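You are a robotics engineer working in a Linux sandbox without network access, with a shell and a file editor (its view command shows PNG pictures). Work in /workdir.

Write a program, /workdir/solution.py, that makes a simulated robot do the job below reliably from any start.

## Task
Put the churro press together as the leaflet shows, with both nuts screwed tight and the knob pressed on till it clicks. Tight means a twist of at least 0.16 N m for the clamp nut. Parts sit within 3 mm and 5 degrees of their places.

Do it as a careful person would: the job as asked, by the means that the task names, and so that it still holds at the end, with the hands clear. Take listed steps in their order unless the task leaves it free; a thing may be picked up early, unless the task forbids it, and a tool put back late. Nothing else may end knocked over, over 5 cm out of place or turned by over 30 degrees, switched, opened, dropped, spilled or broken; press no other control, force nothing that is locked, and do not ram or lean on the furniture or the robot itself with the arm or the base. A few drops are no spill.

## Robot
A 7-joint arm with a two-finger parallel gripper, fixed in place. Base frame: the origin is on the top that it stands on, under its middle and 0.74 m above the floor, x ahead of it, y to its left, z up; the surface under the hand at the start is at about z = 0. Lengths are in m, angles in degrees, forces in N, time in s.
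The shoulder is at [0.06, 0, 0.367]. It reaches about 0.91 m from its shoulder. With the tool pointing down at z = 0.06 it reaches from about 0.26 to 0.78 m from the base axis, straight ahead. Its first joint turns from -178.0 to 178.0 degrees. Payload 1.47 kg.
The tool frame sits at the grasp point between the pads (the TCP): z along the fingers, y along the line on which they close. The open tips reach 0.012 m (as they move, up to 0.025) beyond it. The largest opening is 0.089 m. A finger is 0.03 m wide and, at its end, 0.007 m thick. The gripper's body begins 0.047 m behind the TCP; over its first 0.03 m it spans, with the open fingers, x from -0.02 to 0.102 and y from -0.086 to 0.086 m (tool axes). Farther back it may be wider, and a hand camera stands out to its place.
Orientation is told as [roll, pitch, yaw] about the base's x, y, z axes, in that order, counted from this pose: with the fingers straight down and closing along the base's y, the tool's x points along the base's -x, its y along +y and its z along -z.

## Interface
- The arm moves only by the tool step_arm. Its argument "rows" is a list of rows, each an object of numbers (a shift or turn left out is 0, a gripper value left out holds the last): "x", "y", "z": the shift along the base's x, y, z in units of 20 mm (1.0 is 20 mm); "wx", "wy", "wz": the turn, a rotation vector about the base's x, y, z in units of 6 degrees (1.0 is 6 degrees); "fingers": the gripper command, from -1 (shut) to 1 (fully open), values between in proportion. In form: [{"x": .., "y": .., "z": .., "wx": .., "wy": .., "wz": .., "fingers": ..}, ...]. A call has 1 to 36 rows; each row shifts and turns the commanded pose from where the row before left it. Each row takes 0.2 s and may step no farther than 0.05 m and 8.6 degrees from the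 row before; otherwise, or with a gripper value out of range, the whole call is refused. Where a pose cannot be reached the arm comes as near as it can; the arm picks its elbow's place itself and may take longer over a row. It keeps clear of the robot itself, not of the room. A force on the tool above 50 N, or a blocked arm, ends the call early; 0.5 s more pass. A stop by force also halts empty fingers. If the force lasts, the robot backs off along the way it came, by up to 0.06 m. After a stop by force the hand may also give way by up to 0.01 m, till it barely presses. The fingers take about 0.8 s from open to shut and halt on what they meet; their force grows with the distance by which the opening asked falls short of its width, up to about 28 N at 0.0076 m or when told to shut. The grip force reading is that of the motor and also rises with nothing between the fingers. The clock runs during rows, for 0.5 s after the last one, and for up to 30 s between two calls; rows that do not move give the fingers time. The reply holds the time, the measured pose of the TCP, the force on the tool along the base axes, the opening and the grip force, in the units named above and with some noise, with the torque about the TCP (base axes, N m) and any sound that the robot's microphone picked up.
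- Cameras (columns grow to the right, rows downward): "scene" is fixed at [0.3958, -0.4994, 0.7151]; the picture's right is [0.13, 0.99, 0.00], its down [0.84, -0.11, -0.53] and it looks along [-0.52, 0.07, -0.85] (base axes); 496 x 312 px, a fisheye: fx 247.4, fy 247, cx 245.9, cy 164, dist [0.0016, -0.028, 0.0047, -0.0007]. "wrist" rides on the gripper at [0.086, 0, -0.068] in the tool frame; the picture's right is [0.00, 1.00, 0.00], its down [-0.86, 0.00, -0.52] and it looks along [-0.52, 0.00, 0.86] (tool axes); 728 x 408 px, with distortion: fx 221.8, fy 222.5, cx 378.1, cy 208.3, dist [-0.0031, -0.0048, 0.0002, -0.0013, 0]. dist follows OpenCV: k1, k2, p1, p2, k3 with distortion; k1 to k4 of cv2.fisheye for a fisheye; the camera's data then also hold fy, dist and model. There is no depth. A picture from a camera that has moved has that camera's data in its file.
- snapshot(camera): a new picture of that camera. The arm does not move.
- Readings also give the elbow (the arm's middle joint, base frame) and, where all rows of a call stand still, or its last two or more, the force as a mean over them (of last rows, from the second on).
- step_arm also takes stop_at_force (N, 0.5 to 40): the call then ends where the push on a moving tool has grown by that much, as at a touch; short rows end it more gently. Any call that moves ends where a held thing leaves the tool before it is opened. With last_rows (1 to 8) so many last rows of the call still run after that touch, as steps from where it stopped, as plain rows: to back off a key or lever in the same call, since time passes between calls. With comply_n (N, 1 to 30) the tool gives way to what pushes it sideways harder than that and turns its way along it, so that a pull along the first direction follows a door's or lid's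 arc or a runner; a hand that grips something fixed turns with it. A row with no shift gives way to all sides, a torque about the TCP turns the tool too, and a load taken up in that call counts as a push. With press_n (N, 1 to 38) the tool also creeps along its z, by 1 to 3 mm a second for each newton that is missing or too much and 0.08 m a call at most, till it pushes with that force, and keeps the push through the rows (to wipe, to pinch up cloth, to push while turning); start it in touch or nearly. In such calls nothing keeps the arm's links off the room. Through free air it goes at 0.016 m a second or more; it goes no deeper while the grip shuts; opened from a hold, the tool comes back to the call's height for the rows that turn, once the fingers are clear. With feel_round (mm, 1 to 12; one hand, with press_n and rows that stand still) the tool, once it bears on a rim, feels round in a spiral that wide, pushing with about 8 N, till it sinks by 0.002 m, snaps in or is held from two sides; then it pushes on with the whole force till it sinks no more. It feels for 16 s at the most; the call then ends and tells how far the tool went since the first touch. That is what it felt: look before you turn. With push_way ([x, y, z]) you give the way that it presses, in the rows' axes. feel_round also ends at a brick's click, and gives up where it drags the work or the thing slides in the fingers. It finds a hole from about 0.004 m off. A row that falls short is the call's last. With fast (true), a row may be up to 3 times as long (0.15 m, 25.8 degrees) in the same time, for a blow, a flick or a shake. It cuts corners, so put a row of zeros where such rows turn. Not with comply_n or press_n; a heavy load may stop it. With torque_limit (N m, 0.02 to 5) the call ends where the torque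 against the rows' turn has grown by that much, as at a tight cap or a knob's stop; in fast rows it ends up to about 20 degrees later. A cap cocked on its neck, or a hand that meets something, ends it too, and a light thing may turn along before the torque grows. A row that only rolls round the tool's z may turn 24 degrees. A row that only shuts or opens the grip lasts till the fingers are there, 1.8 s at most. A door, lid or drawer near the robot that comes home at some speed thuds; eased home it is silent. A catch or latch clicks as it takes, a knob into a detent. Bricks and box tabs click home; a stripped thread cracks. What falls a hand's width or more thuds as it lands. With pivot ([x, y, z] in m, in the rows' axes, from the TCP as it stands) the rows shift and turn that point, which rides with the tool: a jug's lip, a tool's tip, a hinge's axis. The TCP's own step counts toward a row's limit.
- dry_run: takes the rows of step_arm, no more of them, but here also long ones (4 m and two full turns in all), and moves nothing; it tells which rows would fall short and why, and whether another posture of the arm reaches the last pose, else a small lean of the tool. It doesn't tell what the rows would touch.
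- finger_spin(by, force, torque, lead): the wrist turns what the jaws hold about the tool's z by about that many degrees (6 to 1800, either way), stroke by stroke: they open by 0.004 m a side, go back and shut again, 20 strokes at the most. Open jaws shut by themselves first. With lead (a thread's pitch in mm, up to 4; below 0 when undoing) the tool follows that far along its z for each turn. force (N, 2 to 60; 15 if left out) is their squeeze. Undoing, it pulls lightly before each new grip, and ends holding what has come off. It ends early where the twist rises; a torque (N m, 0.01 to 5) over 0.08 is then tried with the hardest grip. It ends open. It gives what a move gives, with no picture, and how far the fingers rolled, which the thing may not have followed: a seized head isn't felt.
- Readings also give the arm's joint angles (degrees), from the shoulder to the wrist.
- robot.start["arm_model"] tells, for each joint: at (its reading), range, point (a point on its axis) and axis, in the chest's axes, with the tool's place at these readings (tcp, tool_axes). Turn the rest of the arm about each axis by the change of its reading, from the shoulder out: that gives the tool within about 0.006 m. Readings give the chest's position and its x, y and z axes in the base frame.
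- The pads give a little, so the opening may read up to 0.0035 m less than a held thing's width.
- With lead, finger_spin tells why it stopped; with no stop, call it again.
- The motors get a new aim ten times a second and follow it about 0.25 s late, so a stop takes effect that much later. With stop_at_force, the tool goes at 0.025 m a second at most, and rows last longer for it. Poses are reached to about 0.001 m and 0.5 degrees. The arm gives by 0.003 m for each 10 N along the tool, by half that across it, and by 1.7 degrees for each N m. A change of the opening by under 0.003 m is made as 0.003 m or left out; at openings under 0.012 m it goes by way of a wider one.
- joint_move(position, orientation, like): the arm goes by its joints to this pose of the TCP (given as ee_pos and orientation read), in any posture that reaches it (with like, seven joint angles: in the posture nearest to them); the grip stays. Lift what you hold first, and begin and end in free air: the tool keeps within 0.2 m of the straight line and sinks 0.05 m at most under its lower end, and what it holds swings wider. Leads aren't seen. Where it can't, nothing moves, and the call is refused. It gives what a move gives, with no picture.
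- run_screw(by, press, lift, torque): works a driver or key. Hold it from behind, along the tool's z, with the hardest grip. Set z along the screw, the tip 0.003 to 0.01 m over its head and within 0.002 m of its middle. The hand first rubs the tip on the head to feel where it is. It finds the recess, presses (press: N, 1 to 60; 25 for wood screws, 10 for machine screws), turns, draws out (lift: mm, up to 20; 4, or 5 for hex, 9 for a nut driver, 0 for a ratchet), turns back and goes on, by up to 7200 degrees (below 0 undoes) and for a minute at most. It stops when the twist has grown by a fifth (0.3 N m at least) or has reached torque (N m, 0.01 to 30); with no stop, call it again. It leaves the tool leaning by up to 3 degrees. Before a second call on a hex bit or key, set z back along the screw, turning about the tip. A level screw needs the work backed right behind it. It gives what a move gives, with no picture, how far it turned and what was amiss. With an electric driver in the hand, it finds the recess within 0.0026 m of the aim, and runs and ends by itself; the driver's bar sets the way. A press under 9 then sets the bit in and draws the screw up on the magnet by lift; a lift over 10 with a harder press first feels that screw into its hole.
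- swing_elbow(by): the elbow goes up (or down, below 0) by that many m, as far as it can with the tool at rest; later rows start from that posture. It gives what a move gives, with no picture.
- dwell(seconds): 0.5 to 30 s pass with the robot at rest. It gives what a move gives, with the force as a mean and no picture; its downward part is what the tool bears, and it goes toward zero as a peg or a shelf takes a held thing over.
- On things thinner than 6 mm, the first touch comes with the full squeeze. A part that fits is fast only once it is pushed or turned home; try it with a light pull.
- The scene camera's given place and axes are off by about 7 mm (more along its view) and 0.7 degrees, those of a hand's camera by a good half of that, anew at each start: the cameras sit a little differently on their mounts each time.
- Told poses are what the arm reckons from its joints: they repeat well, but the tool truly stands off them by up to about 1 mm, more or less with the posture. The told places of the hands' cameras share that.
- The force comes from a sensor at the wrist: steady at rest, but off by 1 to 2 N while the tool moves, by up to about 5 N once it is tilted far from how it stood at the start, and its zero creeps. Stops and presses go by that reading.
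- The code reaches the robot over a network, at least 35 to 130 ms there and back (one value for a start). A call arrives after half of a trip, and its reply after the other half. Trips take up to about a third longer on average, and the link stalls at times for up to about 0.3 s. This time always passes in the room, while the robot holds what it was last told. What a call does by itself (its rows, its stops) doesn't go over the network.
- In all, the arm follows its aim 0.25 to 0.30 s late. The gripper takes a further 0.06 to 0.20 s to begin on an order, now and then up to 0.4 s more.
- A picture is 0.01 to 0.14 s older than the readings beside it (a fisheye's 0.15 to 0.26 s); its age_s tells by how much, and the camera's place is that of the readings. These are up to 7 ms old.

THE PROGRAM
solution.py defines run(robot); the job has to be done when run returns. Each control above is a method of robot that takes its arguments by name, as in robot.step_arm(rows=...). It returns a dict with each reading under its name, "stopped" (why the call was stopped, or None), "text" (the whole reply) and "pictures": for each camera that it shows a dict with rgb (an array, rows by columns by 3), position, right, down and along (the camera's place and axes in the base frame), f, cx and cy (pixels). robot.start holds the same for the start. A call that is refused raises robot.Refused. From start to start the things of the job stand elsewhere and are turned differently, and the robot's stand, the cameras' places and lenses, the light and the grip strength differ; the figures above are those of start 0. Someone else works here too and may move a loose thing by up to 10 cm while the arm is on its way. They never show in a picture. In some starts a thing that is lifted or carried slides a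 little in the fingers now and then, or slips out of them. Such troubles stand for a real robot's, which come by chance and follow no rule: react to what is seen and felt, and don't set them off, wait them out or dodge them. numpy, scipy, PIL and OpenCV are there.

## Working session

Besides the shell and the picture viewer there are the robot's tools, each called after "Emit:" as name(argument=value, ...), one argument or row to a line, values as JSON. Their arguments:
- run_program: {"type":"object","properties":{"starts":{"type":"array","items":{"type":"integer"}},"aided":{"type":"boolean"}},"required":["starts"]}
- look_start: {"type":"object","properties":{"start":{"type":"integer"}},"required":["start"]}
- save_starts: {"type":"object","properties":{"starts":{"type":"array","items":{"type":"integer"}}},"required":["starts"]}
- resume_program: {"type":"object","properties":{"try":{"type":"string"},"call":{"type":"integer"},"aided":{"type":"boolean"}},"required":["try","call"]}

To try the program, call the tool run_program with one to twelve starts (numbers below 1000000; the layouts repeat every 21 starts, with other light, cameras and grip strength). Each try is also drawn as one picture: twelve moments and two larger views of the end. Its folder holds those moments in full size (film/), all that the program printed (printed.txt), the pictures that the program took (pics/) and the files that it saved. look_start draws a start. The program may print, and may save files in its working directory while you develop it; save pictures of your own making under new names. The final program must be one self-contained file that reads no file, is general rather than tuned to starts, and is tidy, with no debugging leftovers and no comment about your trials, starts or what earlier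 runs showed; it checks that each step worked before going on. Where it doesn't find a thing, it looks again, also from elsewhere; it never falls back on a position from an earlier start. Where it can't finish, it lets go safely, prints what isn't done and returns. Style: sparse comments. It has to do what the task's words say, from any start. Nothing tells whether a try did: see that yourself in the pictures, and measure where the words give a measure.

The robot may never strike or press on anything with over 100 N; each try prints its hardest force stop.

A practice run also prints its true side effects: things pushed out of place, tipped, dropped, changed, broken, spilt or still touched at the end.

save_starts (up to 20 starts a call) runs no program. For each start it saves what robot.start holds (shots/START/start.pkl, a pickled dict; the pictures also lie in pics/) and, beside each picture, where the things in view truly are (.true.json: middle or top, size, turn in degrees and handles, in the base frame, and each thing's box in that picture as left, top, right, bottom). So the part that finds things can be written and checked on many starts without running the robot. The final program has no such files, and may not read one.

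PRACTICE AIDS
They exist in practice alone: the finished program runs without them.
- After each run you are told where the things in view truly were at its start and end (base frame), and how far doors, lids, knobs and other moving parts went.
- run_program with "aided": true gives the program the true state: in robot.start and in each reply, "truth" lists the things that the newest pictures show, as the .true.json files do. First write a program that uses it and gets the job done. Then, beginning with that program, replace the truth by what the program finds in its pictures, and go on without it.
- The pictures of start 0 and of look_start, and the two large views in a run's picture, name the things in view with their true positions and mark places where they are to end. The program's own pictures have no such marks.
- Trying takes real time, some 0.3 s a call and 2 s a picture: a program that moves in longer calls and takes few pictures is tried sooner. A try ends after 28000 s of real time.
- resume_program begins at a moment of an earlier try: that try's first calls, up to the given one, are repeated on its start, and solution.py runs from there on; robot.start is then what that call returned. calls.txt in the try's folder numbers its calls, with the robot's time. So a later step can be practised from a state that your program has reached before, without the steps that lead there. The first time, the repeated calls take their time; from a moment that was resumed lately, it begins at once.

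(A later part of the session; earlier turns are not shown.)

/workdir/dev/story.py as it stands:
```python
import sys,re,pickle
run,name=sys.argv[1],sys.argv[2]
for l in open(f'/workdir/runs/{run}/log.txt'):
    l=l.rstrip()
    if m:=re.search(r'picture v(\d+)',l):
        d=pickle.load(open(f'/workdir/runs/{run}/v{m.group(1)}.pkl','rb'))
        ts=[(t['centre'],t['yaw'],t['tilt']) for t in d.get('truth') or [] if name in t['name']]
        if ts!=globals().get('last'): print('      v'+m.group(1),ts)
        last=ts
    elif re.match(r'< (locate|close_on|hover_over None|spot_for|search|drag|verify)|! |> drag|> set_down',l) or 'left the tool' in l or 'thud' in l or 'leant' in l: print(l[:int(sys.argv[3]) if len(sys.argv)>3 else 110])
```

Emit:
run_program(
  starts=[247,248,249,250,251,252,253,254,255,256,257,258],
  aided=true,
)

```text
start 247: the program ran to its end; ended at 1160 s after 496 calls; force stops 0; side effects: none; picture: runs/048_start247/film.png
truly, at the start (base frame, m): press stand middle [0.321, -0.305, 0.122], turned -156.0 degrees; drip pan middle [0.318, -0.129, 0.009], turned 144.0 degrees; bridge plate middle [0.188, -0.041, 0.006], turned -111.0 degrees; nozzle holder middle [0.31, 0.077, 0.022], turned -169.0 degrees; star nozzle middle [0.323, -0.022, 0.019], turned -20.0 degrees; seal ring middle [0.399, 0.093, 0.004], turned -40.0 degrees; dough barrel middle [0.513, -0.357, 0.055], turned -176.0 degrees; dough plunger middle [0.501, -0.568, 0.076], turned 59.0 degrees; guide bar middle [0.042, -0.342, 0.007], turned 33.0 degrees; stop collar middle [0.445, -0.457, 0.006], turned 112.0 degrees; clamp nut middle [0.245, 0.209, 0.008], turned -94.0 degrees; clamp nut middle [0.347, -0.483, 0.008], turned 61.0 degrees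; palm knob middle [0.279, -0.474, 0.017], turned 105.0 degrees; churro press leaflet middle [0.572, 0.008, 0.133], turned -91.0 degrees; nozzle rest middle [0.405, -0.06, 0.016], turned 90.0 degrees
truly, at the end (base frame, m): press stand middle [0.321, -0.305, 0.122], turned -157.0 degrees; drip pan middle [0.321, -0.303, 0.024], turned -156.0 degrees; bridge plate middle [0.321, -0.304, 0.081], turned 24.0 degrees; nozzle holder middle [0.321, -0.303, 0.095], turned 139.0 degrees; dough barrel middle [0.321, -0.303, 0.163], turned 176.0 degrees; dough plunger middle [0.322, -0.303, 0.184], turned 62.0 degrees; guide bar middle [0.322, -0.304, 0.225], turned -157.0 degrees; stop collar middle [0.322, -0.304, 0.238], turned 117.0 degrees; clamp nut middle [0.392, -0.273, 0.24], turned -106.0 degrees; clamp nut middle [0.249, -0.336, 0.24], turned 125.0 degrees; palm knob middle [0.322, -0.303, 0.265], turned 118.0 degrees
The churro press is put together.

start 248: the program ran to its end; ended at 1106 s after 485 calls; force stops 0; side effects: none; picture: runs/048_start248/film.png
truly, at the start (base frame, m): press stand middle [0.504, -0.14, 0.122], turned 134.0 degrees; drip pan middle [0.343, -0.034, 0.009], turned -20.0 degrees; bridge plate middle [0.31, -0.154, 0.006], turned -48.0 degrees; nozzle holder middle [0.354, 0.119, 0.022], turned -119.0 degrees; star nozzle middle [0.662, -0.043, 0.019], turned -125.0 degrees; seal ring middle [0.419, 0.173, 0.004], turned 140.0 degrees; dough barrel middle [0.634, -0.287, 0.055], turned 150.0 degrees; dough plunger middle [0.806, -0.033, 0.076], turned -1.0 degrees; guide bar middle [0.56, -0.492, 0.007], turned 112.0 degrees; stop collar middle [0.703, -0.325, 0.006], turned 92.0 degrees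; clamp nut middle [0.257, 0.087, 0.008], turned 109.0 degrees; clamp nut middle [0.567, -0.339, 0.008], turned 107.0 degrees; palm knob middle [0.585, -0.009, 0.017], turned 116.0 degrees; nozzle rest middle [0.47, 0.103, 0.016], turned 135.0 degrees; churro press leaflet middle [0.613, 0.225, 0.133], turned -45.0 degrees
truly, at the end (base frame, m): press stand middle [0.504, -0.14, 0.122], turned 134.0 degrees; drip pan middle [0.504, -0.141, 0.024], turned -46.0 degrees; bridge plate middle [0.505, -0.14, 0.081], turned -47.0 degrees; nozzle holder middle [0.504, -0.141, 0.095], turned -161.0 degrees; dough barrel middle [0.503, -0.141, 0.163], turned 159.0 degrees; guide bar middle [0.504, -0.14, 0.225], turned 134.0 degrees; stop collar middle [0.504, -0.141, 0.238], turned 124.0 degrees; clamp nut middle [0.45, -0.084, 0.24], turned 148.0 degrees; clamp nut middle [0.558, -0.196, 0.24], turned -163.0 degrees; palm knob middle [0.504, -0.141, 0.265], turned 100.0 degrees
The churro press is put together.

start 249: the program ran to its end; ended at 1137 s after 487 calls; force stops 0; side effects: none; picture: runs/048_start249/film.png
truly, at the start (base frame, m): press stand middle [0.539, -0.092, 0.122], turned 49.0 degrees; drip pan middle [0.298, 0.221, 0.009], turned 131.0 degrees; bridge plate middle [0.21, 0.042, 0.006], turned -32.0 degrees; nozzle holder middle [0.26, 0.336, 0.022], turned -102.0 degrees; star nozzle middle [0.38, -0.037, 0.019], turned -143.0 degrees; seal ring middle [0.371, 0.084, 0.004], turned -174.0 degrees; dough barrel middle [0.69, -0.186, 0.055], turned -31.0 degrees; dough plunger middle [0.832, -0.073, 0.076], turned 17.0 degrees; guide bar middle [0.57, -0.312, 0.007], turned 32.0 degrees; stop collar middle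 [0.745, -0.048, 0.006], turned 168.0 degrees; clamp nut middle [0.079, 0.261, 0.008], turned 172.0 degrees; clamp nut middle [0.426, -0.285, 0.008], turned 140.0 degrees; palm knob middle [0.629, -0.4, 0.017], turned 147.0 degrees
truly, at the end (base frame, m): press stand middle [0.539, -0.092, 0.122], turned 49.0 degrees; drip pan middle [0.54, -0.092, 0.024], turned 49.0 degrees; bridge plate middle [0.539, -0.092, 0.081], turned -130.0 degrees; nozzle holder middle [0.539, -0.093, 0.095], turned 177.0 degrees; dough barrel middle [0.539, -0.092, 0.163], turned -23.0 degrees; dough plunger middle [0.54, -0.092, 0.184], turned 10.0 degrees; guide bar middle [0.539, -0.092, 0.225], turned 49.0 degrees; clamp nut middle [0.59, -0.033, 0.24], turned -23.0 degrees; clamp nut middle [0.488, -0.152, 0.24], turned -126.0 degrees; palm knob middle [0.54, -0.092, 0.265], turned 171.0 degrees
The churro press is put together.

start 250: the program ran to its end; ended at 1183 s after 528 calls; force stops 0; side effects: none; picture: runs/048_start250/film.png
truly, at the start (base frame, m): press stand middle [0.341, -0.35, 0.122], turned -151.0 degrees; drip pan middle [0.334, -0.13, 0.009], turned -77.0 degrees; bridge plate middle [0.181, -0.105, 0.006], turned -97.0 degrees; nozzle holder middle [0.39, 0.127, 0.022], turned 176.0 degrees; star nozzle middle [0.431, -0.176, 0.023], turned -56.0 degrees; seal ring middle [0.437, -0.082, 0.004], turned -146.0 degrees; dough barrel middle [0.31, -0.508, 0.055], turned 101.0 degrees; dough plunger middle [0.148, -0.485, 0.076], turned 53.0 degrees; guide bar middle [0.133, -0.654, 0.007], turned 10.0 degrees; stop collar middle [0.373, -0.753, 0.006], turned 163.0 degrees; clamp nut middle [0.357, -0.007, 0.008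], turned 3.0 degrees; clamp nut middle [0.46, -0.712, 0.008], turned 163.0 degrees; palm knob middle [0.232, -0.55, 0.017], turned -152.0 degrees; nozzle rest middle [0.431, -0.176, 0.016], turned 124.0 degrees
truly, at the end (base frame, m): press stand middle [0.341, -0.349, 0.122], turned -151.0 degrees; drip pan middle [0.34, -0.349, 0.024], turned 29.0 degrees; bridge plate middle [0.34, -0.349, 0.081], turned -151.0 degrees; nozzle holder middle [0.341, -0.349, 0.095], turned 125.0 degrees; dough barrel middle [0.342, -0.35, 0.163], turned 130.0 degrees; dough plunger middle [0.341, -0.349, 0.184], turned 83.0 degrees; guide bar middle [0.341, -0.349, 0.225], turned -151.0 degrees; stop collar middle [0.341, -0.349, 0.238], turned -138.0 degrees; clamp nut middle [0.273, -0.387, 0.24], turned 19.0 degrees; clamp nut middle [0.409, -0.312, 0.24], turned -17.0 degrees; palm knob middle [0.341, -0.349, 0.265], turned -128.0 degrees; nozzle rest middle [0.431, -0.176, 0.016], turned 124.0 degrees
The churro press is put together.

start 251: the program ran to its end; ended at 1279 s after 591 calls; force stops 0; side effects: none; picture: runs/048_start251/film.png
truly, at the start (base frame, m): press stand middle [0.289, -0.179, 0.122], turned -86.0 degrees; drip pan middle [0.305, 0.025, 0.009], turned -66.0 degrees; bridge plate middle [0.173, 0.049, 0.006], turned -105.0 degrees; nozzle holder middle [0.171, 0.262, 0.022], turned 21.0 degrees; star nozzle middle [0.322, 0.17, 0.019], turned 127.0 degrees; seal ring middle [0.397, 0.261, 0.004], turned -83.0 degrees; dough barrel middle [0.447, -0.061, 0.055], turned 172.0 degrees; dough plunger middle [0.41, -0.206, 0.076], turned -163.0 degrees; guide bar middle [0.187, -0.518, 0.007], turned -81.0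 degrees; stop collar middle [0.264, -0.385, 0.006], turned 46.0 degrees; clamp nut middle [0.409, 0.184, 0.008], turned 167.0 degrees; clamp nut middle [0.127, -0.258, 0.008], turned -3.0 degrees; palm knob middle [0.04, -0.293, 0.017], turned 15.0 degrees
truly, at the end (base frame, m): press stand middle [0.288, -0.179, 0.122], turned -86.0 degrees; drip pan middle [0.289, -0.179, 0.024], turned -87.0 degrees; bridge plate middle [0.289, -0.179, 0.081], turned 93.0 degrees; nozzle holder middle [0.288, -0.18, 0.095], turned -85.0 degrees; dough barrel middle [0.288, -0.179, 0.163], turned 171.0 degrees; guide bar middle [0.289, -0.179, 0.225], turned -86.0 degrees; stop collar middle [0.289, -0.18, 0.238], turned 70.0 degrees; clamp nut middle [0.283, -0.101, 0.24], turned 159.0 degrees; clamp nut middle [0.293, -0.257, 0.24], turned 98.0 degrees; palm knob middle [0.289, -0.18, 0.265], turned 68.0 degrees
Setback with the plate: the part slipped out of the fingers.
The churro press is put together.

start 252: the program ran to its end; ended at 1282 s after 575 calls; force stops 0; side effects: none; picture: runs/048_start252/film.png
truly, at the start (base frame, m): press stand middle [0.278, -0.367, 0.122], turned 69.0 degrees; drip pan middle [0.289, -0.157, 0.009], turned -82.0 degrees; bridge plate middle [0.19, -0.118, 0.006], turned -80.0 degrees; nozzle holder middle [0.315, -0.005, 0.022], turned 0.0 degrees; star nozzle middle [0.395, -0.057, 0.019], turned -44.0 degrees; seal ring middle [0.333, 0.091, 0.004], turned -134.0 degrees; dough barrel middle [0.0, -0.453, 0.055], turned -7.0 degrees; dough plunger middle [0.607, -0.525, 0.076], turned 150.0 degrees; guide bar middle [0.287, -0.542, 0.007], turned 0.0 degrees; stop collar middle [0.213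, -0.631, 0.006], turned -161.0 degrees; clamp nut middle [0.173, 0.064, 0.008], turned -139.0 degrees; clamp nut middle [0.183, -0.694, 0.008], turned -103.0 degrees; palm knob middle [0.436, -0.705, 0.017], turned 167.0 degrees; nozzle rest middle [0.405, -0.16, 0.016], turned 90.0 degrees; churro press leaflet middle [0.567, -0.067, 0.133], turned -89.0 degrees
truly, at the end (base frame, m): press stand middle [0.277, -0.367, 0.122], turned 69.0 degrees; drip pan middle [0.277, -0.367, 0.024], turned -111.0 degrees; bridge plate middle [0.277, -0.366, 0.081], turned -111.0 degrees; nozzle holder middle [0.277, -0.366, 0.095], turned -61.0 degrees; dough barrel middle [0.276, -0.367, 0.163], turned 32.0 degrees; dough plunger middle [0.277, -0.367, 0.184], turned 149.0 degrees; guide bar middle [0.276, -0.367, 0.225], turned -111.0 degrees; clamp nut middle [0.305, -0.294, 0.24], turned 138.0 degrees; clamp nut middle [0.249, -0.439, 0.24], turned -14.0 degrees; palm knob middle [0.277, -0.367, 0.265], turned 162.0 degrees
The churro press is put together.

start 253: the program ran to its end; ended at 1191 s after 523 calls; force stops 0; side effects: none; picture: runs/048_start253/film.png
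truly, at the start (base frame, m): press stand middle [0.408, 0.029, 0.122], turned -133.0 degrees; drip pan middle [0.614, 0.191, 0.009], turned -36.0 degrees; bridge plate middle [0.513, 0.293, 0.006], turned -120.0 degrees; nozzle holder middle [0.835, 0.238, 0.022], turned 62.0 degrees; star nozzle middle [0.585, 0.011, 0.019], turned 16.0 degrees; seal ring middle [0.712, 0.222, 0.004], turned 109.0 degrees; dough barrel middle [0.5, -0.144, 0.055], turned -133.0 degrees; dough plunger middle [0.465, -0.248, 0.076], turned 97.0 degrees; guide bar middle [0.181, -0.282, 0.007], turned 111.0 degrees; stop collar middle [0.481, -0.047, 0.006], turned -51.0 degrees; clamp nut middle [0.762, 0.366, 0.008], turned -61.0 degrees; clamp nut middle [0.227, -0.016, 0.008], turned 56.0 degrees; palm knob middle [0.317, -0.184, 0.017], turned -81.0 degrees; nozzle rest middle [0.668, 0.095, 0.016], turned 45.0 degrees; churro press leaflet middle [0.8, -0.037, 0.133], turned -135.0 degrees
truly, at the end (base frame, m): press stand middle [0.408, 0.029, 0.122], turned -133.0 degrees; drip pan middle [0.408, 0.031, 0.024], turned 48.0 degrees; bridge plate middle [0.409, 0.03, 0.081], turned -133.0 degrees; nozzle holder middle [0.408, 0.031, 0.095], turned 50.0 degrees; dough barrel middle [0.408, 0.03, 0.163], turned -111.0 degrees; guide bar middle [0.408, 0.03, 0.225], turned -133.0 degrees; stop collar middle [0.409, 0.03, 0.238], turned -71.0 degrees; clamp nut middle [0.461, 0.087, 0.24], turned 4.0 degrees; clamp nut middle [0.355, -0.028, 0.24], turned -18.0 degrees; palm knob middle [0.409, 0.03, 0.265], turned -43.0 degrees
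The churro press is put together.

start 254: the program ran to its end; ended at 1225 s after 566 calls; force stops 0; side effects: none; picture: runs/048_start254/film.png
truly, at the start (base frame, m): press stand middle [0.502, -0.044, 0.122], turned 138.0 degrees; drip pan middle [0.349, 0.115, 0.009], turned -53.0 degrees; bridge plate middle [0.232, -0.012, 0.006], turned -25.0 degrees; nozzle holder middle [0.189, 0.271, 0.022], turned -158.0 degrees; star nozzle middle [0.226, 0.353, 0.019], turned 34.0 degrees; seal ring middle [0.295, 0.227, 0.004], turned 31.0 degrees; dough barrel middle [0.578, -0.257, 0.055], turned 85.0 degrees; dough plunger middle [0.676, -0.152, 0.076], turned -47.0 degrees; guide bar middle [0.619, -0.345, 0.007], turned 55.0 degrees; stop collar middle [0.638, -0.001, 0.006], turned -109.0 degrees; clamp nut middle [0.315, 0.318, 0.008], turned 2.0 degrees; clamp nut middle [0.343, -0.237, 0.008], turned 35.0 degrees; palm knob middle [0.82, -0.299, 0.017], turned 112.0 degrees; nozzle rest middle [0.4, 0.173, 0.016], turned 135.0 degrees; churro press leaflet middle [0.537, 0.296, 0.133], turned -46.0 degrees
truly, at the end (base frame, m): press stand middle [0.502, -0.045, 0.122], turned 137.0 degrees; drip pan middle [0.503, -0.046, 0.024], turned -42.0 degrees; bridge plate middle [0.502, -0.044, 0.081], turned -42.0 degrees; nozzle holder middle [0.502, -0.044, 0.095], turned 129.0 degrees; dough barrel middle [0.502, -0.043, 0.163], turned 108.0 degrees; guide bar middle [0.503, -0.045, 0.225], turned -43.0 degrees; stop collar middle [0.503, -0.045, 0.238], turned -116.0 degrees; clamp nut middle [0.445, 0.008, 0.24], turned -129.0 degrees; clamp nut middle [0.559, -0.098, 0.24], turned 113.0 degrees; palm knob middle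 [0.502, -0.045, 0.265], turned 162.0 degrees
Setback with the knob: the part slipped out of the fingers.
The churro press is put together.

start 255: the program ran to its end; ended at 1462 s after 825 calls; force stops 0; side effects: none; picture: runs/048_start255/film.png
truly, at the start (base frame, m): press stand middle [0.478, 0.041, 0.122], turned -139.0 degrees; drip pan middle [0.737, 0.147, 0.009], turned -158.0 degrees; bridge plate middle [0.489, 0.313, 0.006], turned -159.0 degrees; nozzle holder middle [0.623, 0.225, 0.022], turned 121.0 degrees; star nozzle middle [0.637, 0.405, 0.019], turned 22.0 degrees; seal ring middle [0.711, 0.36, 0.004], turned 74.0 degrees; dough barrel middle [0.538, -0.142, 0.055], turned -68.0 degrees; dough plunger middle [0.373, -0.122, 0.076], turned 28.0 degrees; guide bar middle [0.299, -0.216, 0.007], turned -42.0 degrees; stop collar middle [0.543, -0.234, 0.006], turned -150.0 degrees; clamp nut middle [0.565, -0.02, 0.008], turned 47.0 degrees; clamp nut middle [0.258, -0.022, 0.008], turned 31.0 degrees; palm knob middle [0.364, -0.376, 0.017], turned -111.0 degrees; nozzle rest middle [0.668, 0.095, 0.016], turned 45.0 degrees
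truly, at the end (base frame, m): press stand middle [0.478, 0.041, 0.122], turned -139.0 degrees; drip pan middle [0.479, 0.042, 0.024], turned -138.0 degrees; bridge plate middle [0.477, 0.041, 0.081], turned -139.0 degrees; nozzle holder middle [0.338, 0.129, 0.027], turned 107.0 degrees; star nozzle middle [0.637, 0.405, 0.019], turned 22.0 degrees; seal ring middle [0.711, 0.36, 0.004], turned 74.0 degrees; dough barrel middle [0.538, -0.142, 0.055], turned -68.0 degrees; dough plunger middle [0.373, -0.122, 0.076], turned 28.0 degrees; guide bar middle [0.299, -0.216, 0.007], turned -42.0 degrees; stop collar middle [0.543, -0.234, 0.006], turned -150.0 degrees; clamp nut middle [0.565, -0.02, 0.008], turned 47.0 degrees; clamp nut middle [0.258, -0.022, 0.008], turned 31.0 degrees; palm knob middle [0.364, -0.376, 0.017], turned -111.0 degrees
Setback with the holder: the part slipped out of the fingers.
Setback with the holder: the part slipped out of the fingers.
Setback with the holder: the holder does not go in.
Setback with the holder: the holder does not go in.
Setback with the holder: the holder does not go in.
Setback with the holder: the holder does not go in.
Setback with the holder: the holder does not go in.
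Stopped: the holder does not go in. Not fitted: holder, nozzle, ring, barrel, plunger, bar, first nut, second nut, collar, knob.

start 256: the program ran to its end; ended at 1211 s after 559 calls; force stops 0; side effects: none; picture: runs/048_start256/film.png
truly, at the start (base frame, m): press stand middle [0.506, 0.167, 0.122], turned -58.0 degrees; drip pan middle [0.31, 0.082, 0.009], turned -21.0 degrees; bridge plate middle [0.356, -0.056, 0.006], turned 22.0 degrees; nozzle holder middle [0.195, 0.254, 0.022], turned 18.0 degrees; star nozzle middle [0.318, 0.254, 0.023], turned -13.0 degrees; dough barrel middle [0.713, 0.256, 0.055], turned -20.0 degrees; dough plunger middle [0.769, 0.352, 0.076], turned -93.0 degrees; guide bar middle [0.77, 0.092, 0.007], turned -163.0 degrees; stop collar middle [0.587, -0.013, 0.006], turned 114.0 degrees; clamp nut middle [0.193, 0.103, 0.008], turned -124.0 degrees; clamp nut middle [0.704, 0.331, 0.008], turned -114.0 degrees; palm knob middle [0.67, -0.16, 0.017], turned -145.0 degrees; churro press leaflet middle [0.288, 0.443, 0.133], turned -2.0 degrees; nozzle rest middle [0.318, 0.254, 0.016], turned 167.0 degrees
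truly, at the end (base frame, m): press stand middle [0.506, 0.167, 0.122], turned -58.0 degrees; drip pan middle [0.506, 0.167, 0.024], turned -58.0 degrees; bridge plate middle [0.506, 0.167, 0.081], turned -58.0 degrees; nozzle holder middle [0.506, 0.168, 0.095], turned -35.0 degrees; dough barrel middle [0.506, 0.168, 0.163], turned -33.0 degrees; dough plunger middle [0.506, 0.168, 0.184], turned -101.0 degrees; guide bar middle [0.506, 0.167, 0.225], turned 122.0 degrees; stop collar middle [0.506, 0.168, 0.238], turned 135.0 degrees; clamp nut middle [0.465, 0.233, 0.24], turned -150.0 degrees; clamp nut middle [0.547, 0.101, 0.24], turned -97.0 degrees; palm knob middle [0.506, 0.168, 0.265], turned -108.0 degrees
The churro press is put together.

start 257: the program ran to its end; ended at 1185 s after 519 calls; force stops 0; side effects: none; picture: runs/048_start257/film.png
truly, at the start (base frame, m): press stand middle [0.305, -0.16, 0.122], turned -90.0 degrees; drip pan middle [0.288, 0.026, 0.009], turned 108.0 degrees; bridge plate middle [0.183, 0.129, 0.006], turned -104.0 degrees; nozzle holder middle [0.397, 0.125, 0.022], turned 163.0 degrees; star nozzle middle [0.45, -0.258, 0.019], turned -144.0 degrees; seal ring middle [0.409, 0.24, 0.004], turned 159.0 degrees; dough barrel middle [0.219, -0.339, 0.055], turned 172.0 degrees; dough plunger middle [0.52, -0.371, 0.076], turned 138.0 degrees; guide bar middle [0.199, -0.519, 0.007], turned 137.0 degrees; stop collar middle [0.326, -0.506, 0.006], turned -151.0 degrees; clamp nut middle [0.341, 0.223, 0.008], turned -86.0 degrees; clamp nut middle [0.416, -0.118, 0.008], turned -149.0 degrees; palm knob middle [0.415, -0.034, 0.017], turned -75.0 degrees
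truly, at the end (base frame, m): press stand middle [0.305, -0.16, 0.122], turned -90.0 degrees; drip pan middle [0.305, -0.16, 0.024], turned 90.0 degrees; bridge plate middle [0.305, -0.159, 0.081], turned -90.0 degrees; nozzle holder middle [0.304, -0.16, 0.095], turned 92.0 degrees; dough barrel middle [0.304, -0.161, 0.163], turned -159.0 degrees; guide bar middle [0.305, -0.161, 0.225], turned 90.0 degrees; stop collar middle [0.304, -0.161, 0.238], turned -128.0 degrees; clamp nut middle [0.305, -0.238, 0.24], turned -95.0 degrees; clamp nut middle [0.305, -0.082, 0.24], turned -91.0 degrees; palm knob middle [0.304, -0.161, 0.265], turned -99.0 degrees
The churro press is put together.

start 258: the program ran to its end; ended at 1446 s after 633 calls; force stops 0; side effects: none; picture: runs/048_start258/film.png
truly, at the start (base frame, m): press stand middle [0.302, 0.233, 0.122], turned -92.0 degrees; drip pan middle [0.417, 0.537, 0.009], turned 145.0 degrees; bridge plate middle [0.113, 0.475, 0.006], turned -61.0 degrees; nozzle holder middle [0.245, 0.459, 0.022], turned -51.0 degrees; star nozzle middle [0.301, 0.605, 0.019], turned 2.0 degrees; seal ring middle [0.293, 0.698, 0.004], turned -33.0 degrees; dough barrel middle [0.181, -0.19, 0.055], turned 46.0 degrees; dough plunger middle [0.4, 0.059, 0.076], turned 58.0 degrees; guide bar middle [0.319, -0.043, 0.007], turned -159.0 degrees; stop collar middle [0.529, 0.177, 0.006], turned -64.0 degrees; clamp nut middle [0.34, 0.416, 0.008], turned -174.0 degrees; clamp nut middle [0.448, -0.074, 0.008], turned 78.0 degrees; palm knob middle [0.434, 0.365, 0.017], turned -67.0 degrees; nozzle rest middle [0.405, 0.44, 0.016], turned 90.0 degrees; churro press leaflet middle [0.589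, 0.448, 0.133], turned -90.0 degrees
truly, at the end (base frame, m): press stand middle [0.297, 0.229, 0.122], turned -92.0 degrees; drip pan middle [0.298, 0.23, 0.024], turned 88.0 degrees; bridge plate middle [0.298, 0.229, 0.081], turned -92.0 degrees; nozzle holder middle [0.298, 0.229, 0.095], turned -78.0 degrees; dough barrel middle [0.299, 0.23, 0.163], turned 147.0 degrees; dough plunger middle [0.299, 0.229, 0.184], turned 91.0 degrees; guide bar middle [0.298, 0.229, 0.225], turned -92.0 degrees; stop collar middle [0.529, 0.177, 0.006], turned -64.0 degrees; clamp nut middle [0.448, -0.074, 0.008], turned 78.0 degrees; palm knob middle [0.434, 0.365, 0.017], turned -67.0 degrees
Setback with the first nut: the first nut does not screw down.
Setback with the first nut: there is no room to take the first nut.
Setback with the first nut: there is no room to take the first nut.
Setback with the first nut: there is no room to take the first nut.
Setback with the first nut: there is no room to take the first nut.
Setback with the first nut: there is no room to take the first nut.
Setback with the first nut: there is no room to take the first nut.
Stopped: there is no room to take the first nut. Not fitted: first nut, second nut, collar, knob.
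```

```bash
cd /workdir && python3 dev/story.py 048_start255 holder | head -120
```

```text
      v000 [([0.623, 0.225, 0.022], 121.0, 0)]
< locate <736.5 147.7 0.0 h21.7 t0.0>
< close_on True <0.2 26.8 29.2 h-180.0 t179.6>
< verify True
< locate <488.9 313.7 0.0 h21.1 t0.0>
< close_on True <0.8 -23.0 26.3 h-179.9 t179.8>
< verify True
< locate <622.7 225.6 0.0 h-0.0 t0.0>
< close_on True <-0.4 0.0 45.0 h-158.6 t179.8>
   #110 step_ 14 t 204.6 [0.5872, 0.1642, 0.2602] [0.1, 0.0, -162.3] F [-0.4, 0.1, -0.6] M [-0.01, -0.05, 0.0]
! put_in Failed the part slipped out of the fingers
      v025 [([0.601, 0.16, 0.027], 71.0, 47)]
< search True
< locate <605.0 157.7 0.0 h-0.0 t0.0>
      v034 [([0.601, 0.159, 0.027], 71.0, 47)]
< close_on False <-0.4 0.0 45.0 h-158.6 t179.8>
      v035 [([0.603, 0.161, 0.027], 71.0, 48)]
< locate <632.4 170.5 29.5 h-155.0 t90.0>
< hover_over None
< locate <632.1 167.8 29.5 h-160.0 t90.0>
< close_on False <-0.4 0.0 45.0 h-158.6 t179.8>
< locate <633.7 164.9 29.5 h-165.0 t90.0>
      v042 [([0.603, 0.159, 0.027], 71.0, 48)]
< close_on False <-0.4 0.0 45.0 h-158.6 t179.8>
< locate <631.4 167.5 29.5 h-155.0 t90.0>
      v045 [([0.603, 0.157, 0.027], 70.0, 48)]
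< close_on False <-0.4 0.0 45.0 h-158.6 t179.8>
< locate <608.5 158.6 0.0 h-155.0 t0.0>
< hover_over None
< locate <607.9 157.8 0.0 h-155.0 t0.0>
   #218 step_ 1 t 371.3 [0.6078, 0.1571, 0.045] [-0.1, -0.1, -133.8] F [-0.3, 0.5, 0.0] M [-0.07, -0.06, 0.0] 
      v050 [([0.612, 0.145, 0.027], 61.0, 48)]
< close_on False <-0.4 0.0 45.0 h-158.6 t179.8>
      v051 [([0.613, 0.146, 0.027], 61.0, 48)]
< locate <616.2 141.7 0.0 h-155.0 t0.0>
      v053 [([0.612, 0.144, 0.027], 61.0, 48)]
< close_on False <-0.4 0.0 45.0 h-158.6 t179.8>
< locate <614.5 141.0 0.0 h-155.0 t0.0>
      v056 [([0.611, 0.144, 0.027], 62.0, 48)]
   #245 step_ 5 t 413.8 [0.6148, 0.1413, 0.0681] [0.2, 0.0, -105.8] F [-0.3, 0.3, -0.1] M [-0.05, -0.06, -0.01
! close_on Failed the part slipped out of the fingers
! take Failed the part slipped out of the fingers
      v057 [([0.623, 0.142, 0.027], 52.0, 47)]
< search True
< locate <626.9 140.2 0.0 h-0.0 t0.0>
      v066 [([0.623, 0.142, 0.027], 53.0, 47)]
< close_on True <-1.2 0.1 48.1 h164.0 t179.8>
      v067 [([0.473, 0.042, 0.138], 75.0, 47)]
      v068 [([0.474, 0.042, 0.108], 73.0, 38)]
      v069 [([0.474, 0.042, 0.109], 73.0, 39)]
      v070 [([0.472, 0.042, 0.11], 74.0, 38)]
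      v071 [([0.474, 0.041, 0.109], 73.0, 38)]
      v072 [([0.473, 0.043, 0.109], 73.0, 39)]
      v073 [([0.475, 0.043, 0.108], 76.0, 42)]
      v074 [([0.472, 0.041, 0.11], 73.0, 40)]
      v075 [([0.472, 0.043, 0.109], 74.0, 41)]
      v076 [([0.475, 0.042, 0.109], 74.0, 41)]
      v077 [([0.471, 0.042, 0.11], 74.0, 41)]
      v078 [([0.474, 0.039, 0.11], 74.0, 40)]
      v079 [([0.471, 0.043, 0.11], 74.0, 41)]
      v080 [([0.473, 0.041, 0.108], 75.0, 41)]
      v081 [([0.472, 0.04, 0.109], 74.0, 40)]
      v082 [([0.474, 0.043, 0.11], 73.0, 41)]
      v083 [([0.474, 0.044, 0.109], 72.0, 41)]
! put_in Failed the holder does not go in
> set_down
< spot_for_held (<338.1 130.0 46.2 h-154.9 t171.3> ((<475.7 39.9 330.0 h-174.4 t171.3> <452.7 65.0 330.0 h-170
      v084 [([0.341, 0.125, 0.027], 95.0, 48)]
< locate <345.7 125.7 0.0 h41.2 t0.0>
      v089 [([0.341, 0.124, 0.027], 95.0, 48)]
< close_on True <-0.2 0.4 46.1 h163.8 t179.4>
      v090 [([0.473, 0.042, 0.139], 76.0, 47)]
      v091 [([0.474, 0.042, 0.108], 76.0, 48)]
      v092 [([0.473, 0.041, 0.109], 78.0, 47)]
      v093 [([0.471, 0.042, 0.11], 78.0, 47)]
      v095 [([0.473, 0.041, 0.109], 78.0, 48)]
      v096 [([0.473, 0.041, 0.108], 77.0, 49)]
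      v097 [([0.471, 0.044, 0.111], 79.0, 50)]
      v098 [([0.472, 0.041, 0.109], 78.0, 49)]
      v099 [([0.473, 0.042, 0.109], 78.0, 50)]
      v100 [([0.474, 0.042, 0.109], 78.0, 49)]
      v101 [([0.47, 0.041, 0.11], 78.0, 49)]
      v102 [([0.474, 0.04, 0.109], 78.0, 50)]
      v103 [([0.474, 0.042, 0.109], 78.0, 50)]
      v104 [([0.47, 0.044, 0.111], 78.0, 50)]
      v105 [([0.47, 0.039, 0.112], 79.0, 50)]
      v106 [([0.475, 0.043, 0.109], 78.0, 50)]
! put_in Failed the holder does not go in
> set_down
< spot_for_held (<340.2 131.2 42.7 h-155.1 t179.3> ((<477.5 39.9 330.0 h-174.6 t179.3> <454.2 65.1 330.0 h-170
      v107 [([0.336, 0.126, 0.027], 99.0, 48)]
< locate <341.4 126.8 0.0 h41.1 t0.0>
      v112 [([0.337, 0.125, 0.027], 99.0, 48)]
< close_on True <-0.4 0.4 46.5 h163.6 t179.5>
      v113 [([0.473, 0.041, 0.139], 80.0, 47)]
      v114 [([0.474, 0.042, 0.109], 80.0, 48)]
      v115 [([0.477, 0.041, 0.109], 84.0, 49)]
      v116 [([0.477, 0.041, 0.109], 83.0, 49)]
      v117 [([0.473, 0.041, 0.109], 83.0, 49)]
      v118 [([0.473, 0.041, 0.108], 84.0, 49)]
      v119 [([0.474, 0.039, 0.109], 83.0, 49)]
      v120 [([0.473, 0.038, 0.109], 84.0, 49)]
      v121 [([0.469, 0.041, 0.11], 84.0, 48)]
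      v122 [([0.471, 0.041, 0.11], 83.0, 49)]
      v123 [([0.473, 0.041, 0.109], 85.0, 49)]
      v124 [([0.473, 0.041, 0.108], 83.0, 49)]
      v125 [([0.472, 0.041, 0.109], 81.0, 49)]
      v126 [([0.471, 0.041, 0.109], 85.0, 49)]
      v127 [([0.474, 0.039, 0.109], 85.0, 49)]
      v128 [([0.473, 0.039, 0.109], 84.0, 49)]
      v129 [([0.476, 0.043, 0.109], 84.0, 50)]
      v130 [([0.478, 0.042, 0.11], 84.0, 49)]
      v131 [([0.473, 0.042, 0.109], 84.0, 49)]
      v132 [([0.474, 0.041, 0.108], 84.0, 49)]
      v133 [([0.473, 0.04, 0.109], 86.0, 49)]
      v134 [([0.474, 0.04, 0.108], 83.0, 49)]
      v135 [([0.475, 0.041, 0.108], 85.0, 49)]
      v136 [([0.475, 0.041, 0.108], 83.0, 49)]
      v137 [([0.475, 0.039, 0.109], 84.0, 49)]
      v138 [([0.475, 0.04, 0.108], 84.0, 49)]
```

```bash
cd /workdir && n=$(grep -n '> fit_part first nut' runs/048_start258/log.txt | head -1 | cut -d: -f1); tail -n +$n runs/048_start258/log.txt | cut -c1-420 | head -120
```

```text
> fit_part first nut
> take first nut
> hover_over first nut ()
   #327 dry every row is in reach
   #328 step_ 7 t 566.4 [0.3452, 0.4201, 0.2795] [0.1, -10.1, -124.2] F [0.2, -0.3, -0.4] M [0.05, 0.02, -0.01] op 0.0596 0.0 J [40, 18, 18, 101, -6, 72, 4] 
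   #329 joint t 567.5 [0.3459, 0.4206, 0.2807] [0.1, -10.0, -124.2] F [0.3, -0.1, -0.2] M [0.02, 0.02, -0.01] op 0.0596 0.1 J [55, 18, 1, 101, 0, 72, 0] 
   #330 picture v063
   #331 step_ 1 t 569.0 [0.3459, 0.4205, 0.2804] [0.1, -10.0, -124.2] F [0.2, -0.1, -0.1] M [0.03, 0.0, 0.0] op 0.0428 0.0 J [54, 18, 2, 101, 0, 72, 0] 
   #332 step_ 6 6 t 577.6 [0.3458, 0.4201, 0.0878] [0.1, -10.1, -124.2] F [0.0, 0.1, -0.3] M [0.0, -0.02, 0.01] op 0.0428 0.1 J [54, 35, 2, 109, -2, 46, 1] 
   #333 picture v064
> locate (v63 v64) first nut
  fit <341.3 416.8 0.0 h-0.0 t0.0> inhand <9.8 -1.8 87.2 h-124.6 t170.2> 0.88
  fit <341.3 416.8 0.0 h-0.0 t0.0> inhand <9.8 -1.8 87.2 h-124.6 t170.2> 0.88
< locate <341.3 416.8 0.0 h-0.0 t0.0>
< hover_over (<340.8 416.0 28.9 h-124.2 t170.0> ((0 0) 0.9736 0.031 0.003 0.012 True) False)
> close_on first nut (<340.8 416.0 28.9 h-124.2 t170.0> ((0 0) 0.9736 0.031 0.003 0.012 True) False)
   #334 step_ 1 t 578.6 [0.3449, 0.423, 0.0733] [0.1, -10.1, -124.2] F [0.1, 0.1, -0.2] M [0.0, -0.01, 0.0] op 0.0428 0.1 J [54, 38, 2, 108, -2, 45, 2] 
   #335 step_ 13 4 t 581.8 [0.3416, 0.4147, 0.0291] [0.1, -10.1, -124.2] F [0.0, -0.1, -0.2] M [0.03, -0.03, 0.01] op 0.0428 0.1 J [54, 42, 2, 109, -3, 39, 2] 
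   #336 step_ 1 t 583.1 [0.3416, 0.4148, 0.0293] [0.1, -10.0, -124.2] F [-0.2, 0.1, -0.1] M [0.01, -0.05, 0.01] op 0.0316 27.7 J [54, 42, 2, 109, -3, 39, 2] 
   #337 picture v065
  fit <342.5 415.9 0.1 h-0.0 t0.0> inhand <6.1 0.5 28.5 h-124.6 t170.2> 0.72
   #338 step_ 5 t 584.9 [0.3415, 0.4154, 0.0739] [0.1, -10.0, -124.2] F [0.5, -0.1, -0.4] M [0.01, 0.04, -0.01] op 0.0316 28.6 J [55, 36, 1, 110, -1, 44, 1] 
< close_on True <6.1 0.5 28.5 h-124.6 t170.2>
> set_down
> spot_for_held 0
   #339 dry every row is in reach
   #340 dry every row is in reach
< spot_for_held (<278.8 470.5 29.1 h-115.2 t170.2> ((<340.8 416.0 73.9 h-124.2 t170.0> <340.8 416.0 100.0 h-124.2 t170.0> <340
   #341 step_ 5 t 586.9 [0.2801, 0.4692, 0.0997] [0.3, -9.6, -115.3] F [0.4, -0.3, -0.3] M [0.05, 0.02, 0.0] op 0.0316 28.0 J [61, 35, 5, 106, -4, 48, 3] 
   #342 step_ 2 t 588.0 [0.2795, 0.4697, 0.0997] [0.2, -9.6, -115.3] F [0.2, 0.0, -0.7] M [0.0, 0.01, 0.0] op 0.0316 27.9 J [61, 35, 5, 106, -4, 48, 3] 
   #343 step_ 2 4 t 590.4 [0.2796, 0.4695, 0.0537] [0.2, -9.6, -115.3] F [0.0, 0.0, -0.4] M [0.0, -0.01, 0.0] op 0.0316 27.7 J [61, 41, 4, 106, -5, 43, 4] 
   #344 step_ 7 2 t 592.5 [0.2792, 0.4695, 0.0348] [0.2, -9.5, -115.3] F [0.2, 0.0, -0.3] M [0.02, 0.01, 0.0] op 0.0316 28.0 J [61, 44, 4, 105, -5, 41, 4] 
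   #345 step_ 13 1.5 t 595.3 [0.2794, 0.4699, 0.0294] [0.2, -9.6, -115.3] F [-0.1, 0.0, 0.1] M [0.0, -0.03, 0.01] op 0.0316 28.3 J [61, 44, 4, 105, -5, 40, 4] ["stop 11: FORCE lies on the row's line, as far along as the tool got"]
   #346 step_ 1 t 596.3 [0.2793, 0.4699, 0.0293] [0.2, -9.6, -115.3] F [0.0, 0.0, -0.2] M [0.0, -0.02, 0.0] op 0.0428 0.2 J [61, 44, 4, 105, -5, 40, 4] 
   #347 dwell 0.5 t 597.4 [0.2794, 0.4699, 0.0294] [0.2, -9.6, -115.3] F [0.1, 0.0, -0.1] M [0.01, -0.01, 0.01] op 0.0428 0.0 J [61, 44, 4, 105, -5, 40, 4] 
   #348 step_ 4 t 598.9 [0.283, 0.4786, 0.0884] [0.2, -9.6, -115.3] F [0.1, 0.1, -0.2] M [0.0, 0.0, 0.0] op 0.0428 0.0 J [60, 38, 5, 104, -5, 48, 3] 
< set_down None
> hover_over first nut ()
   #349 dry every row is in reach
   #350 step_ 8 t 601.3 [0.2801, 0.4701, 0.2808] [0.0, 0.0, -114.9] F [0.0, -0.2, -0.1] M [0.04, -0.03, 0.0] op 0.0428 0.1 J [57, 12, 8, 110, -2, 58, 1] 
   #351 picture v066
   #352 step_ 1 t 602.3 [0.2801, 0.4701, 0.2804] [0.0, 0.0, -114.9] F [0.2, -0.3, -0.1] M [0.07, 0.0, 0.01] op 0.0428 0.1 J [57, 12, 8, 110, -2, 58, 1] 
   #353 step_ 6 6 t 610.8 [0.2802, 0.4706, 0.0874] [0.0, -0.1, -114.9] F [0.1, -0.1, -0.1] M [0.02, 0.01, 0.01] op 0.0428 0.0 J [60, 32, 5, 117, -5, 31, 3] 
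   #354 picture v067
> locate (v66 v67) first nut
  fit <280.1 470.9 0.0 h8.9 t0.0> inhand <0.1 0.1 87.1 h-123.9 t179.8> 0.89
  fit <280.1 470.9 0.0 h8.9 t0.0> inhand <0.1 0.1 87.1 h-123.9 t179.8> 0.89
< locate <280.1 470.9 0.0 h8.9 t0.0>
< hover_over (<280.1 470.9 27.7 h-115.1 t180.0> ((0 0) 0.9767 0.031 0.003 0.012 True) True)
> close_on first nut (<280.1 470.9 27.7 h-115.1 t180.0> ((0 0) 0.9767 0.031 0.003 0.012 True) True)
   #355 step_ 1 t 611.8 [0.2804, 0.4708, 0.0731] [0.0, 0.0, -114.9] F [0.0, -0.3, 0.0] M [0.06, -0.03, 0.01] op 0.0428 0.1 J [60, 34, 5, 116, -5, 30, 4] 
   #356 step_ 13 4 t 615.1 [0.2807, 0.4706, 0.0266] [0.0, -0.1, -115.4] F [0.1, -0.4, 0.0] M [0.07, 0.0, 0.0] op 0.0428 0.0 J [61, 41, 4, 114, -6, 25, 5] 
   #357 step_ 1 t 616.3 [0.2807, 0.4706, 0.0268] [0.0, -0.1, -115.4] F [0.1, -0.5, 0.5] M [0.07, -0.02, 0.0] op 0.0316 27.6 J [61, 41, 4, 114, -6, 25, 5] 
   #358 picture v068
  fit <280.5 470.6 -0.1 h8.9 t0.0> inhand <-0.1 0.2 27.0 h-124.4 t179.9> 0.74
   #359 step_ 5 t 618.3 [0.2803, 0.4703, 0.0716] [0.0, -0.2, -115.4] F [0.0, -0.2, -0.3] M [0.03, -0.02, 0.0] op 0.0316 27.8 J [60, 34, 5, 116, -6, 30, 4] 
< close_on True <-0.1 0.2 27.0 h-124.4 t179.9>
< take None
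> put_in first nut
> turn_for first nut
< turn_for 5.672
   #360 dry every row is in reach
   #361 step_ 14 t 622.0 [0.3249, 0.3672, 0.1916] [-0.5, 0.0, -100.7] F [0.3, -0.2, -0.1] M [0.04, 0.03, 0.01] op 0.0316 27.4 J [46, 9, 8, 131, -1, 41, -24] 
   #362 step_ 10 t 624.7 [0.3289, 0.1733, 0.3115] [-0.2, -0.3, -71.4] F [0.2, 0.0, -0.3] M [0.02, 0.01, 0.01] op 0.0316 27.9 J [42, -29, -8, 146, -4, 63, -72] 
   #363 step_ 3 t 625.9 [0.2996, 0.1545, 0.3291] [-0.2, -0.4, -71.5] F [0.3, 0.1, -0.1] M [0.0, 0.02, 0.0] op 0.0316 27.7 J [41, -38, -7, 149, -5, 69, -71] 
   #364 step_ 2 6 t 628.1 [0.2997, 0.1546, 0.2964] [0.0, 0.2, -71.5] F [0.1, -0.3, -0.1] M [0.06, 0.01, 0.01] op 0.0316 28.3 J [41, -36, -8, 154, -5, 62, -71] 
> check_held
   #365 picture v069
< check_held False <-0.1 0.2 27.0 h-124.4 t179.9>
   #366 step_ 4 t 629.7 [0.2996, 0.1546, 0.2832] [0.0, 0.2, -71.5] F [-0.1, -0.3, 0.1] M [0.06, -0.03, 0.0] op 0.0316 28.0 J [41, -35, -8, 156, -5, 60, -71] 
> lower <300.0 155.0 232.0 h53.1 t0.0> 0.245 0.2405
   #367 step_ 15 2.5 t 632.0 [0.3, 0.155, 0.2716] [0.1, -0.3, -71.5] F [-0.5, -0.1, 0.5] M [0.03, 0.01, 0.01] op 0.0316 27.7 J [41, -34, -8, 157, -5, 57, -71] ["stop 9: FORCE lies on the row's line, as far along as the tool got"]
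< lower None <300.3 154.9 244.6 h52.9 t0.4>
> check_held
   #368 picture v070
< check_held False <-0.1 0.2 27.0 h-124.4 t179.9>
   #369 step_ 2 t 633.2 [0.3, 0.1551, 0.2744] [0.1, -0.3, -71.5] F [0.0, -0.1, -0.2] M [0.02, -0.01, 0.0] op 0.0316 27.8 J [41, -34, -8, 156, -5, 58, -71] 
   #370 step_ 1 t 634.1 [0.299, 0.1568, 0.2742] [0.0, 0.2, -71.0] F [-0.1, -0.2, -0.4] M [0.04, -0.03, 0.01] op 0.0316 27.8 J [41, -34, -8, 156, -5, 58, -72] 
> lower <299.5 156.5 232.0 h53.1 t0.0> 0.245 0.2405
   #371 step_ 13 2.5 t 635.8 [0.2991, 0.1568, 0.2718] [0.0, 0.2, -71.0] F [0.0, -0.3, 0.5] M [0.03, 0.01, 0.01] op 0.0316 27.7 J [41, -34, -8, 157, -5, 57, -72] ["stop 5: FORCE lies on the row's line, as far along as the tool got"]
< lower None <299.3 156.9 244.8 h53.4 t0.1>
> check_held
   #372 picture v071
< check_held False <-0.1 0.2 27.0 h-124.4 t179.9>
   #373 step_ 2 t 637.0 [0.2993, 0.1569, 0.2746] [0.0, 0.2, -71.0] F [0.3, 0.0, -0.2] M [0.01, 0.03, 0.0] op 0.0316 27.8 J [41, -34, -8, 156, -5, 58, -72] 
   #374 step_ 1 t 637.8 [0.3003, 0.1535, 0.2746] [0.0, 0.2, -71.5] F [-0.1, -0.2, -0.1] M [0.04, -0.02, 0.01] op 0.0316 27.8 J [41, -35, -8, 157, -5, 58, -72] 
> lower <300.5 153.5 232.0 h53.1 t0.0> 0.245 0.2405
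   #375 step_ 13 2.5 t 639.6 [0.3004, 0.1539, 0.2716] [0.0, 0.2, -71.5] F [0.2, -0.1, 0.5] M [0.02, 0.02, 0.01] op 0.0316 28.0 J [41, -34, -8, 157, -5, 57, -72] ["stop 6: FORCE lies on the row's line, as far along as the tool got"]
< lower None <300.6 154.0 244.6 h52.9 t0.1>
> check_held
   #376 picture v072
< check_held False <-0.1 0.2 27.0 h-124.4 t179.9>
   #377 step_ 2 t 640.8 [0.3005, 0.1537, 0.2746] [0.0, 0.2, -71.5] F [0.2, -0.8, -0.2] M [0.13, 0.02, 0.01] op 0.0316 28.0 J [41, -35, -8, 156, -5, 58, -72] 
   #378 step_ 1 t 641.6 [0.3008, 0.1555, 0.2745] [0.0, 0.2, -71.5] F [0.1, -0.7, -0.1] M [0.12, 0.0, 0.01] op 0.0316 28.2 J [41, -34, -8, 156, -5, 58, -72] 
> lower <301.1 156.2 232.0 h53.1 t0.0> 0.245 0.2405
   #379 step_ 13 2.5 t 643.5 [0.3011, 0.1557, 0.2716] [0.0, 0.2, -71.5] F [0.2, -0.5, 0.4] M [0.07, 0.02, 0.0] op 0.0316 27.7 J [41, -34, -8, 157, -5, 57, -72] ["stop 6: FORCE lies on the row's line, as far along as the tool got"]
< lower None <301.3 155.8 244.6 h52.9 t0.1>
> check_held
   #380 picture v073
< check_held False <-0.1 0.2 27.0 h-124.4 t179.9>
   #381 step_ 2 t 644.6 [0.3011, 0.1555, 0.2746] [0.0, 0.2, -71.5] F [0.0, -0.5, -0.1] M [0.08, -0.02, 0.0] op 0.0316 27.8 J [41, -34, -8, 156, -5, 58, -72] 
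   #382 step_ 1 t 645.6 [0.2986, 0.1539, 0.2748] [0.1, 0.2, -71.0] F [0.1, -0.3, 0.0] M [0.06, -0.01, 0.0] op 0.0316 28.0 J [41, -35, -8, 157, -5, 58, -72] 
> lower <298.9 153.8 232.0 h53.1 t0.0> 0.245 0.2405
   #383 step_ 13 2.5 t 648.3 [0.299, 0.1544, 0.2673] [0.1, 0.3, -71.0] F [2.6, 1.3, -1.4] M [0.13, 0.02, 0.01] op 0.0316 27.7 J [41, -34, -8, 158, -5, 56, -72] ["stop 11: FORCE lies on the row's line, as far along as the tool got"]
< lower None <299.2 154.5 240.3 h53.4 t0.2>
> check_held
   #384 picture v074
  fit <280.5 470.5 -0.2 h8.9 t0.1> inhand <-0.2 0.2 27.1 h-124.4 t179.9> 0.74
  fit <299.3 154.8 239.7 h53.4 t0.4> inhand <-0.1 0.3 27.6 h-124.4 t179.9> 0.78
  fit <298.4 157.8 242.1 h53.4 t2.7> inhand <3.0 0.4 25.2 h-124.4 t177.7> 0.86
< check_held False <-0.1 0.2 27.0 h-124.4 t179.9>
> screw_down first nut
   #385 finge 600 1.5 15 0.25 t 671.8 [0.2926, 0.1572, 0.2721] [-1.1, 0.0, -117.3] F [0.1, -0.3, 0.9] M [0.07, 0.01, 0.0] op 0.0168 27.5 J [46, -36, -12, 157, -7, 58, -23] ['fingers rolled: 226.0', 'strokes: 2', 'stopped: the grip shut on nothing']
   #386 step_ 1 t 673.0 [0.2926, 0.1572, 0.272] [-1.1, 0.0, -117.3] F [0.1, -0.5, -0.1] M [0.08, 0.0, 0.0] op 0.0428 0.0 J [46, -36, -12, 157, -7, 58, -23] 
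   #387 step_ 5 t 674.7 [0.2923, 0.1572, 0.3214] [-1.1, 0.1, -117.3] F [0.3, 0.1, -0.1] M [0.0, 0.02, 0.0] op 0.0428 0.1 J [46, -39, -11, 151, -6, 68, -23] 
   #388 step_ 6 t 676.5 [0.333, 0.1849, 0.4198] [-0.1, -0.1, -117.2] F [-0.1, -0.1, 0.1] M [0.04, -0.04, 0.01] op 0.0428 0.1 J [46, -30, -9, 129, -4, 81, -24] 
   #389 step_ 1 t 678.0 [0.3328, 0.1848, 0.4196] [0.0, -0.1, -117.2] F [0.1, -0.2, 0.2] M [0.04, 0.0, 0.0] op 0.0884 0.0 J [46, -30, -9, 129, -4, 80, -24] 
   #390 step_ 5 t 679.6 [0.2986, 0.1544, 0.2953] [0.0, 0.1, -147.1] F [0.1, -0.1, 0.0] M [0.04, 0.0, 0.0] op 0.0884 0.1 J [39, -36, -5, 154, -4, 62, 3] 
   #391 step_ 2 6 t 680.6 [0.2988, 0.1546, 0.2957] [0.0, 0.2, -147.1] F [0.1, -0.1, 0.0] M [0.03, -0.01, 0.01] op 0.0884 0.1 J [39, -36, -5, 154, -4, 62, 3] 
   #392 step_ 1 t 682.1 [0.2987, 0.1546, 0.2956] [0.0, 0.2, -147.1] F [0.1, -0.2, 0.1] M [0.03, -0.01, 0.0] op 0.0428 0.1 J [39, -36, -5, 154, -4, 62, 3] 
```

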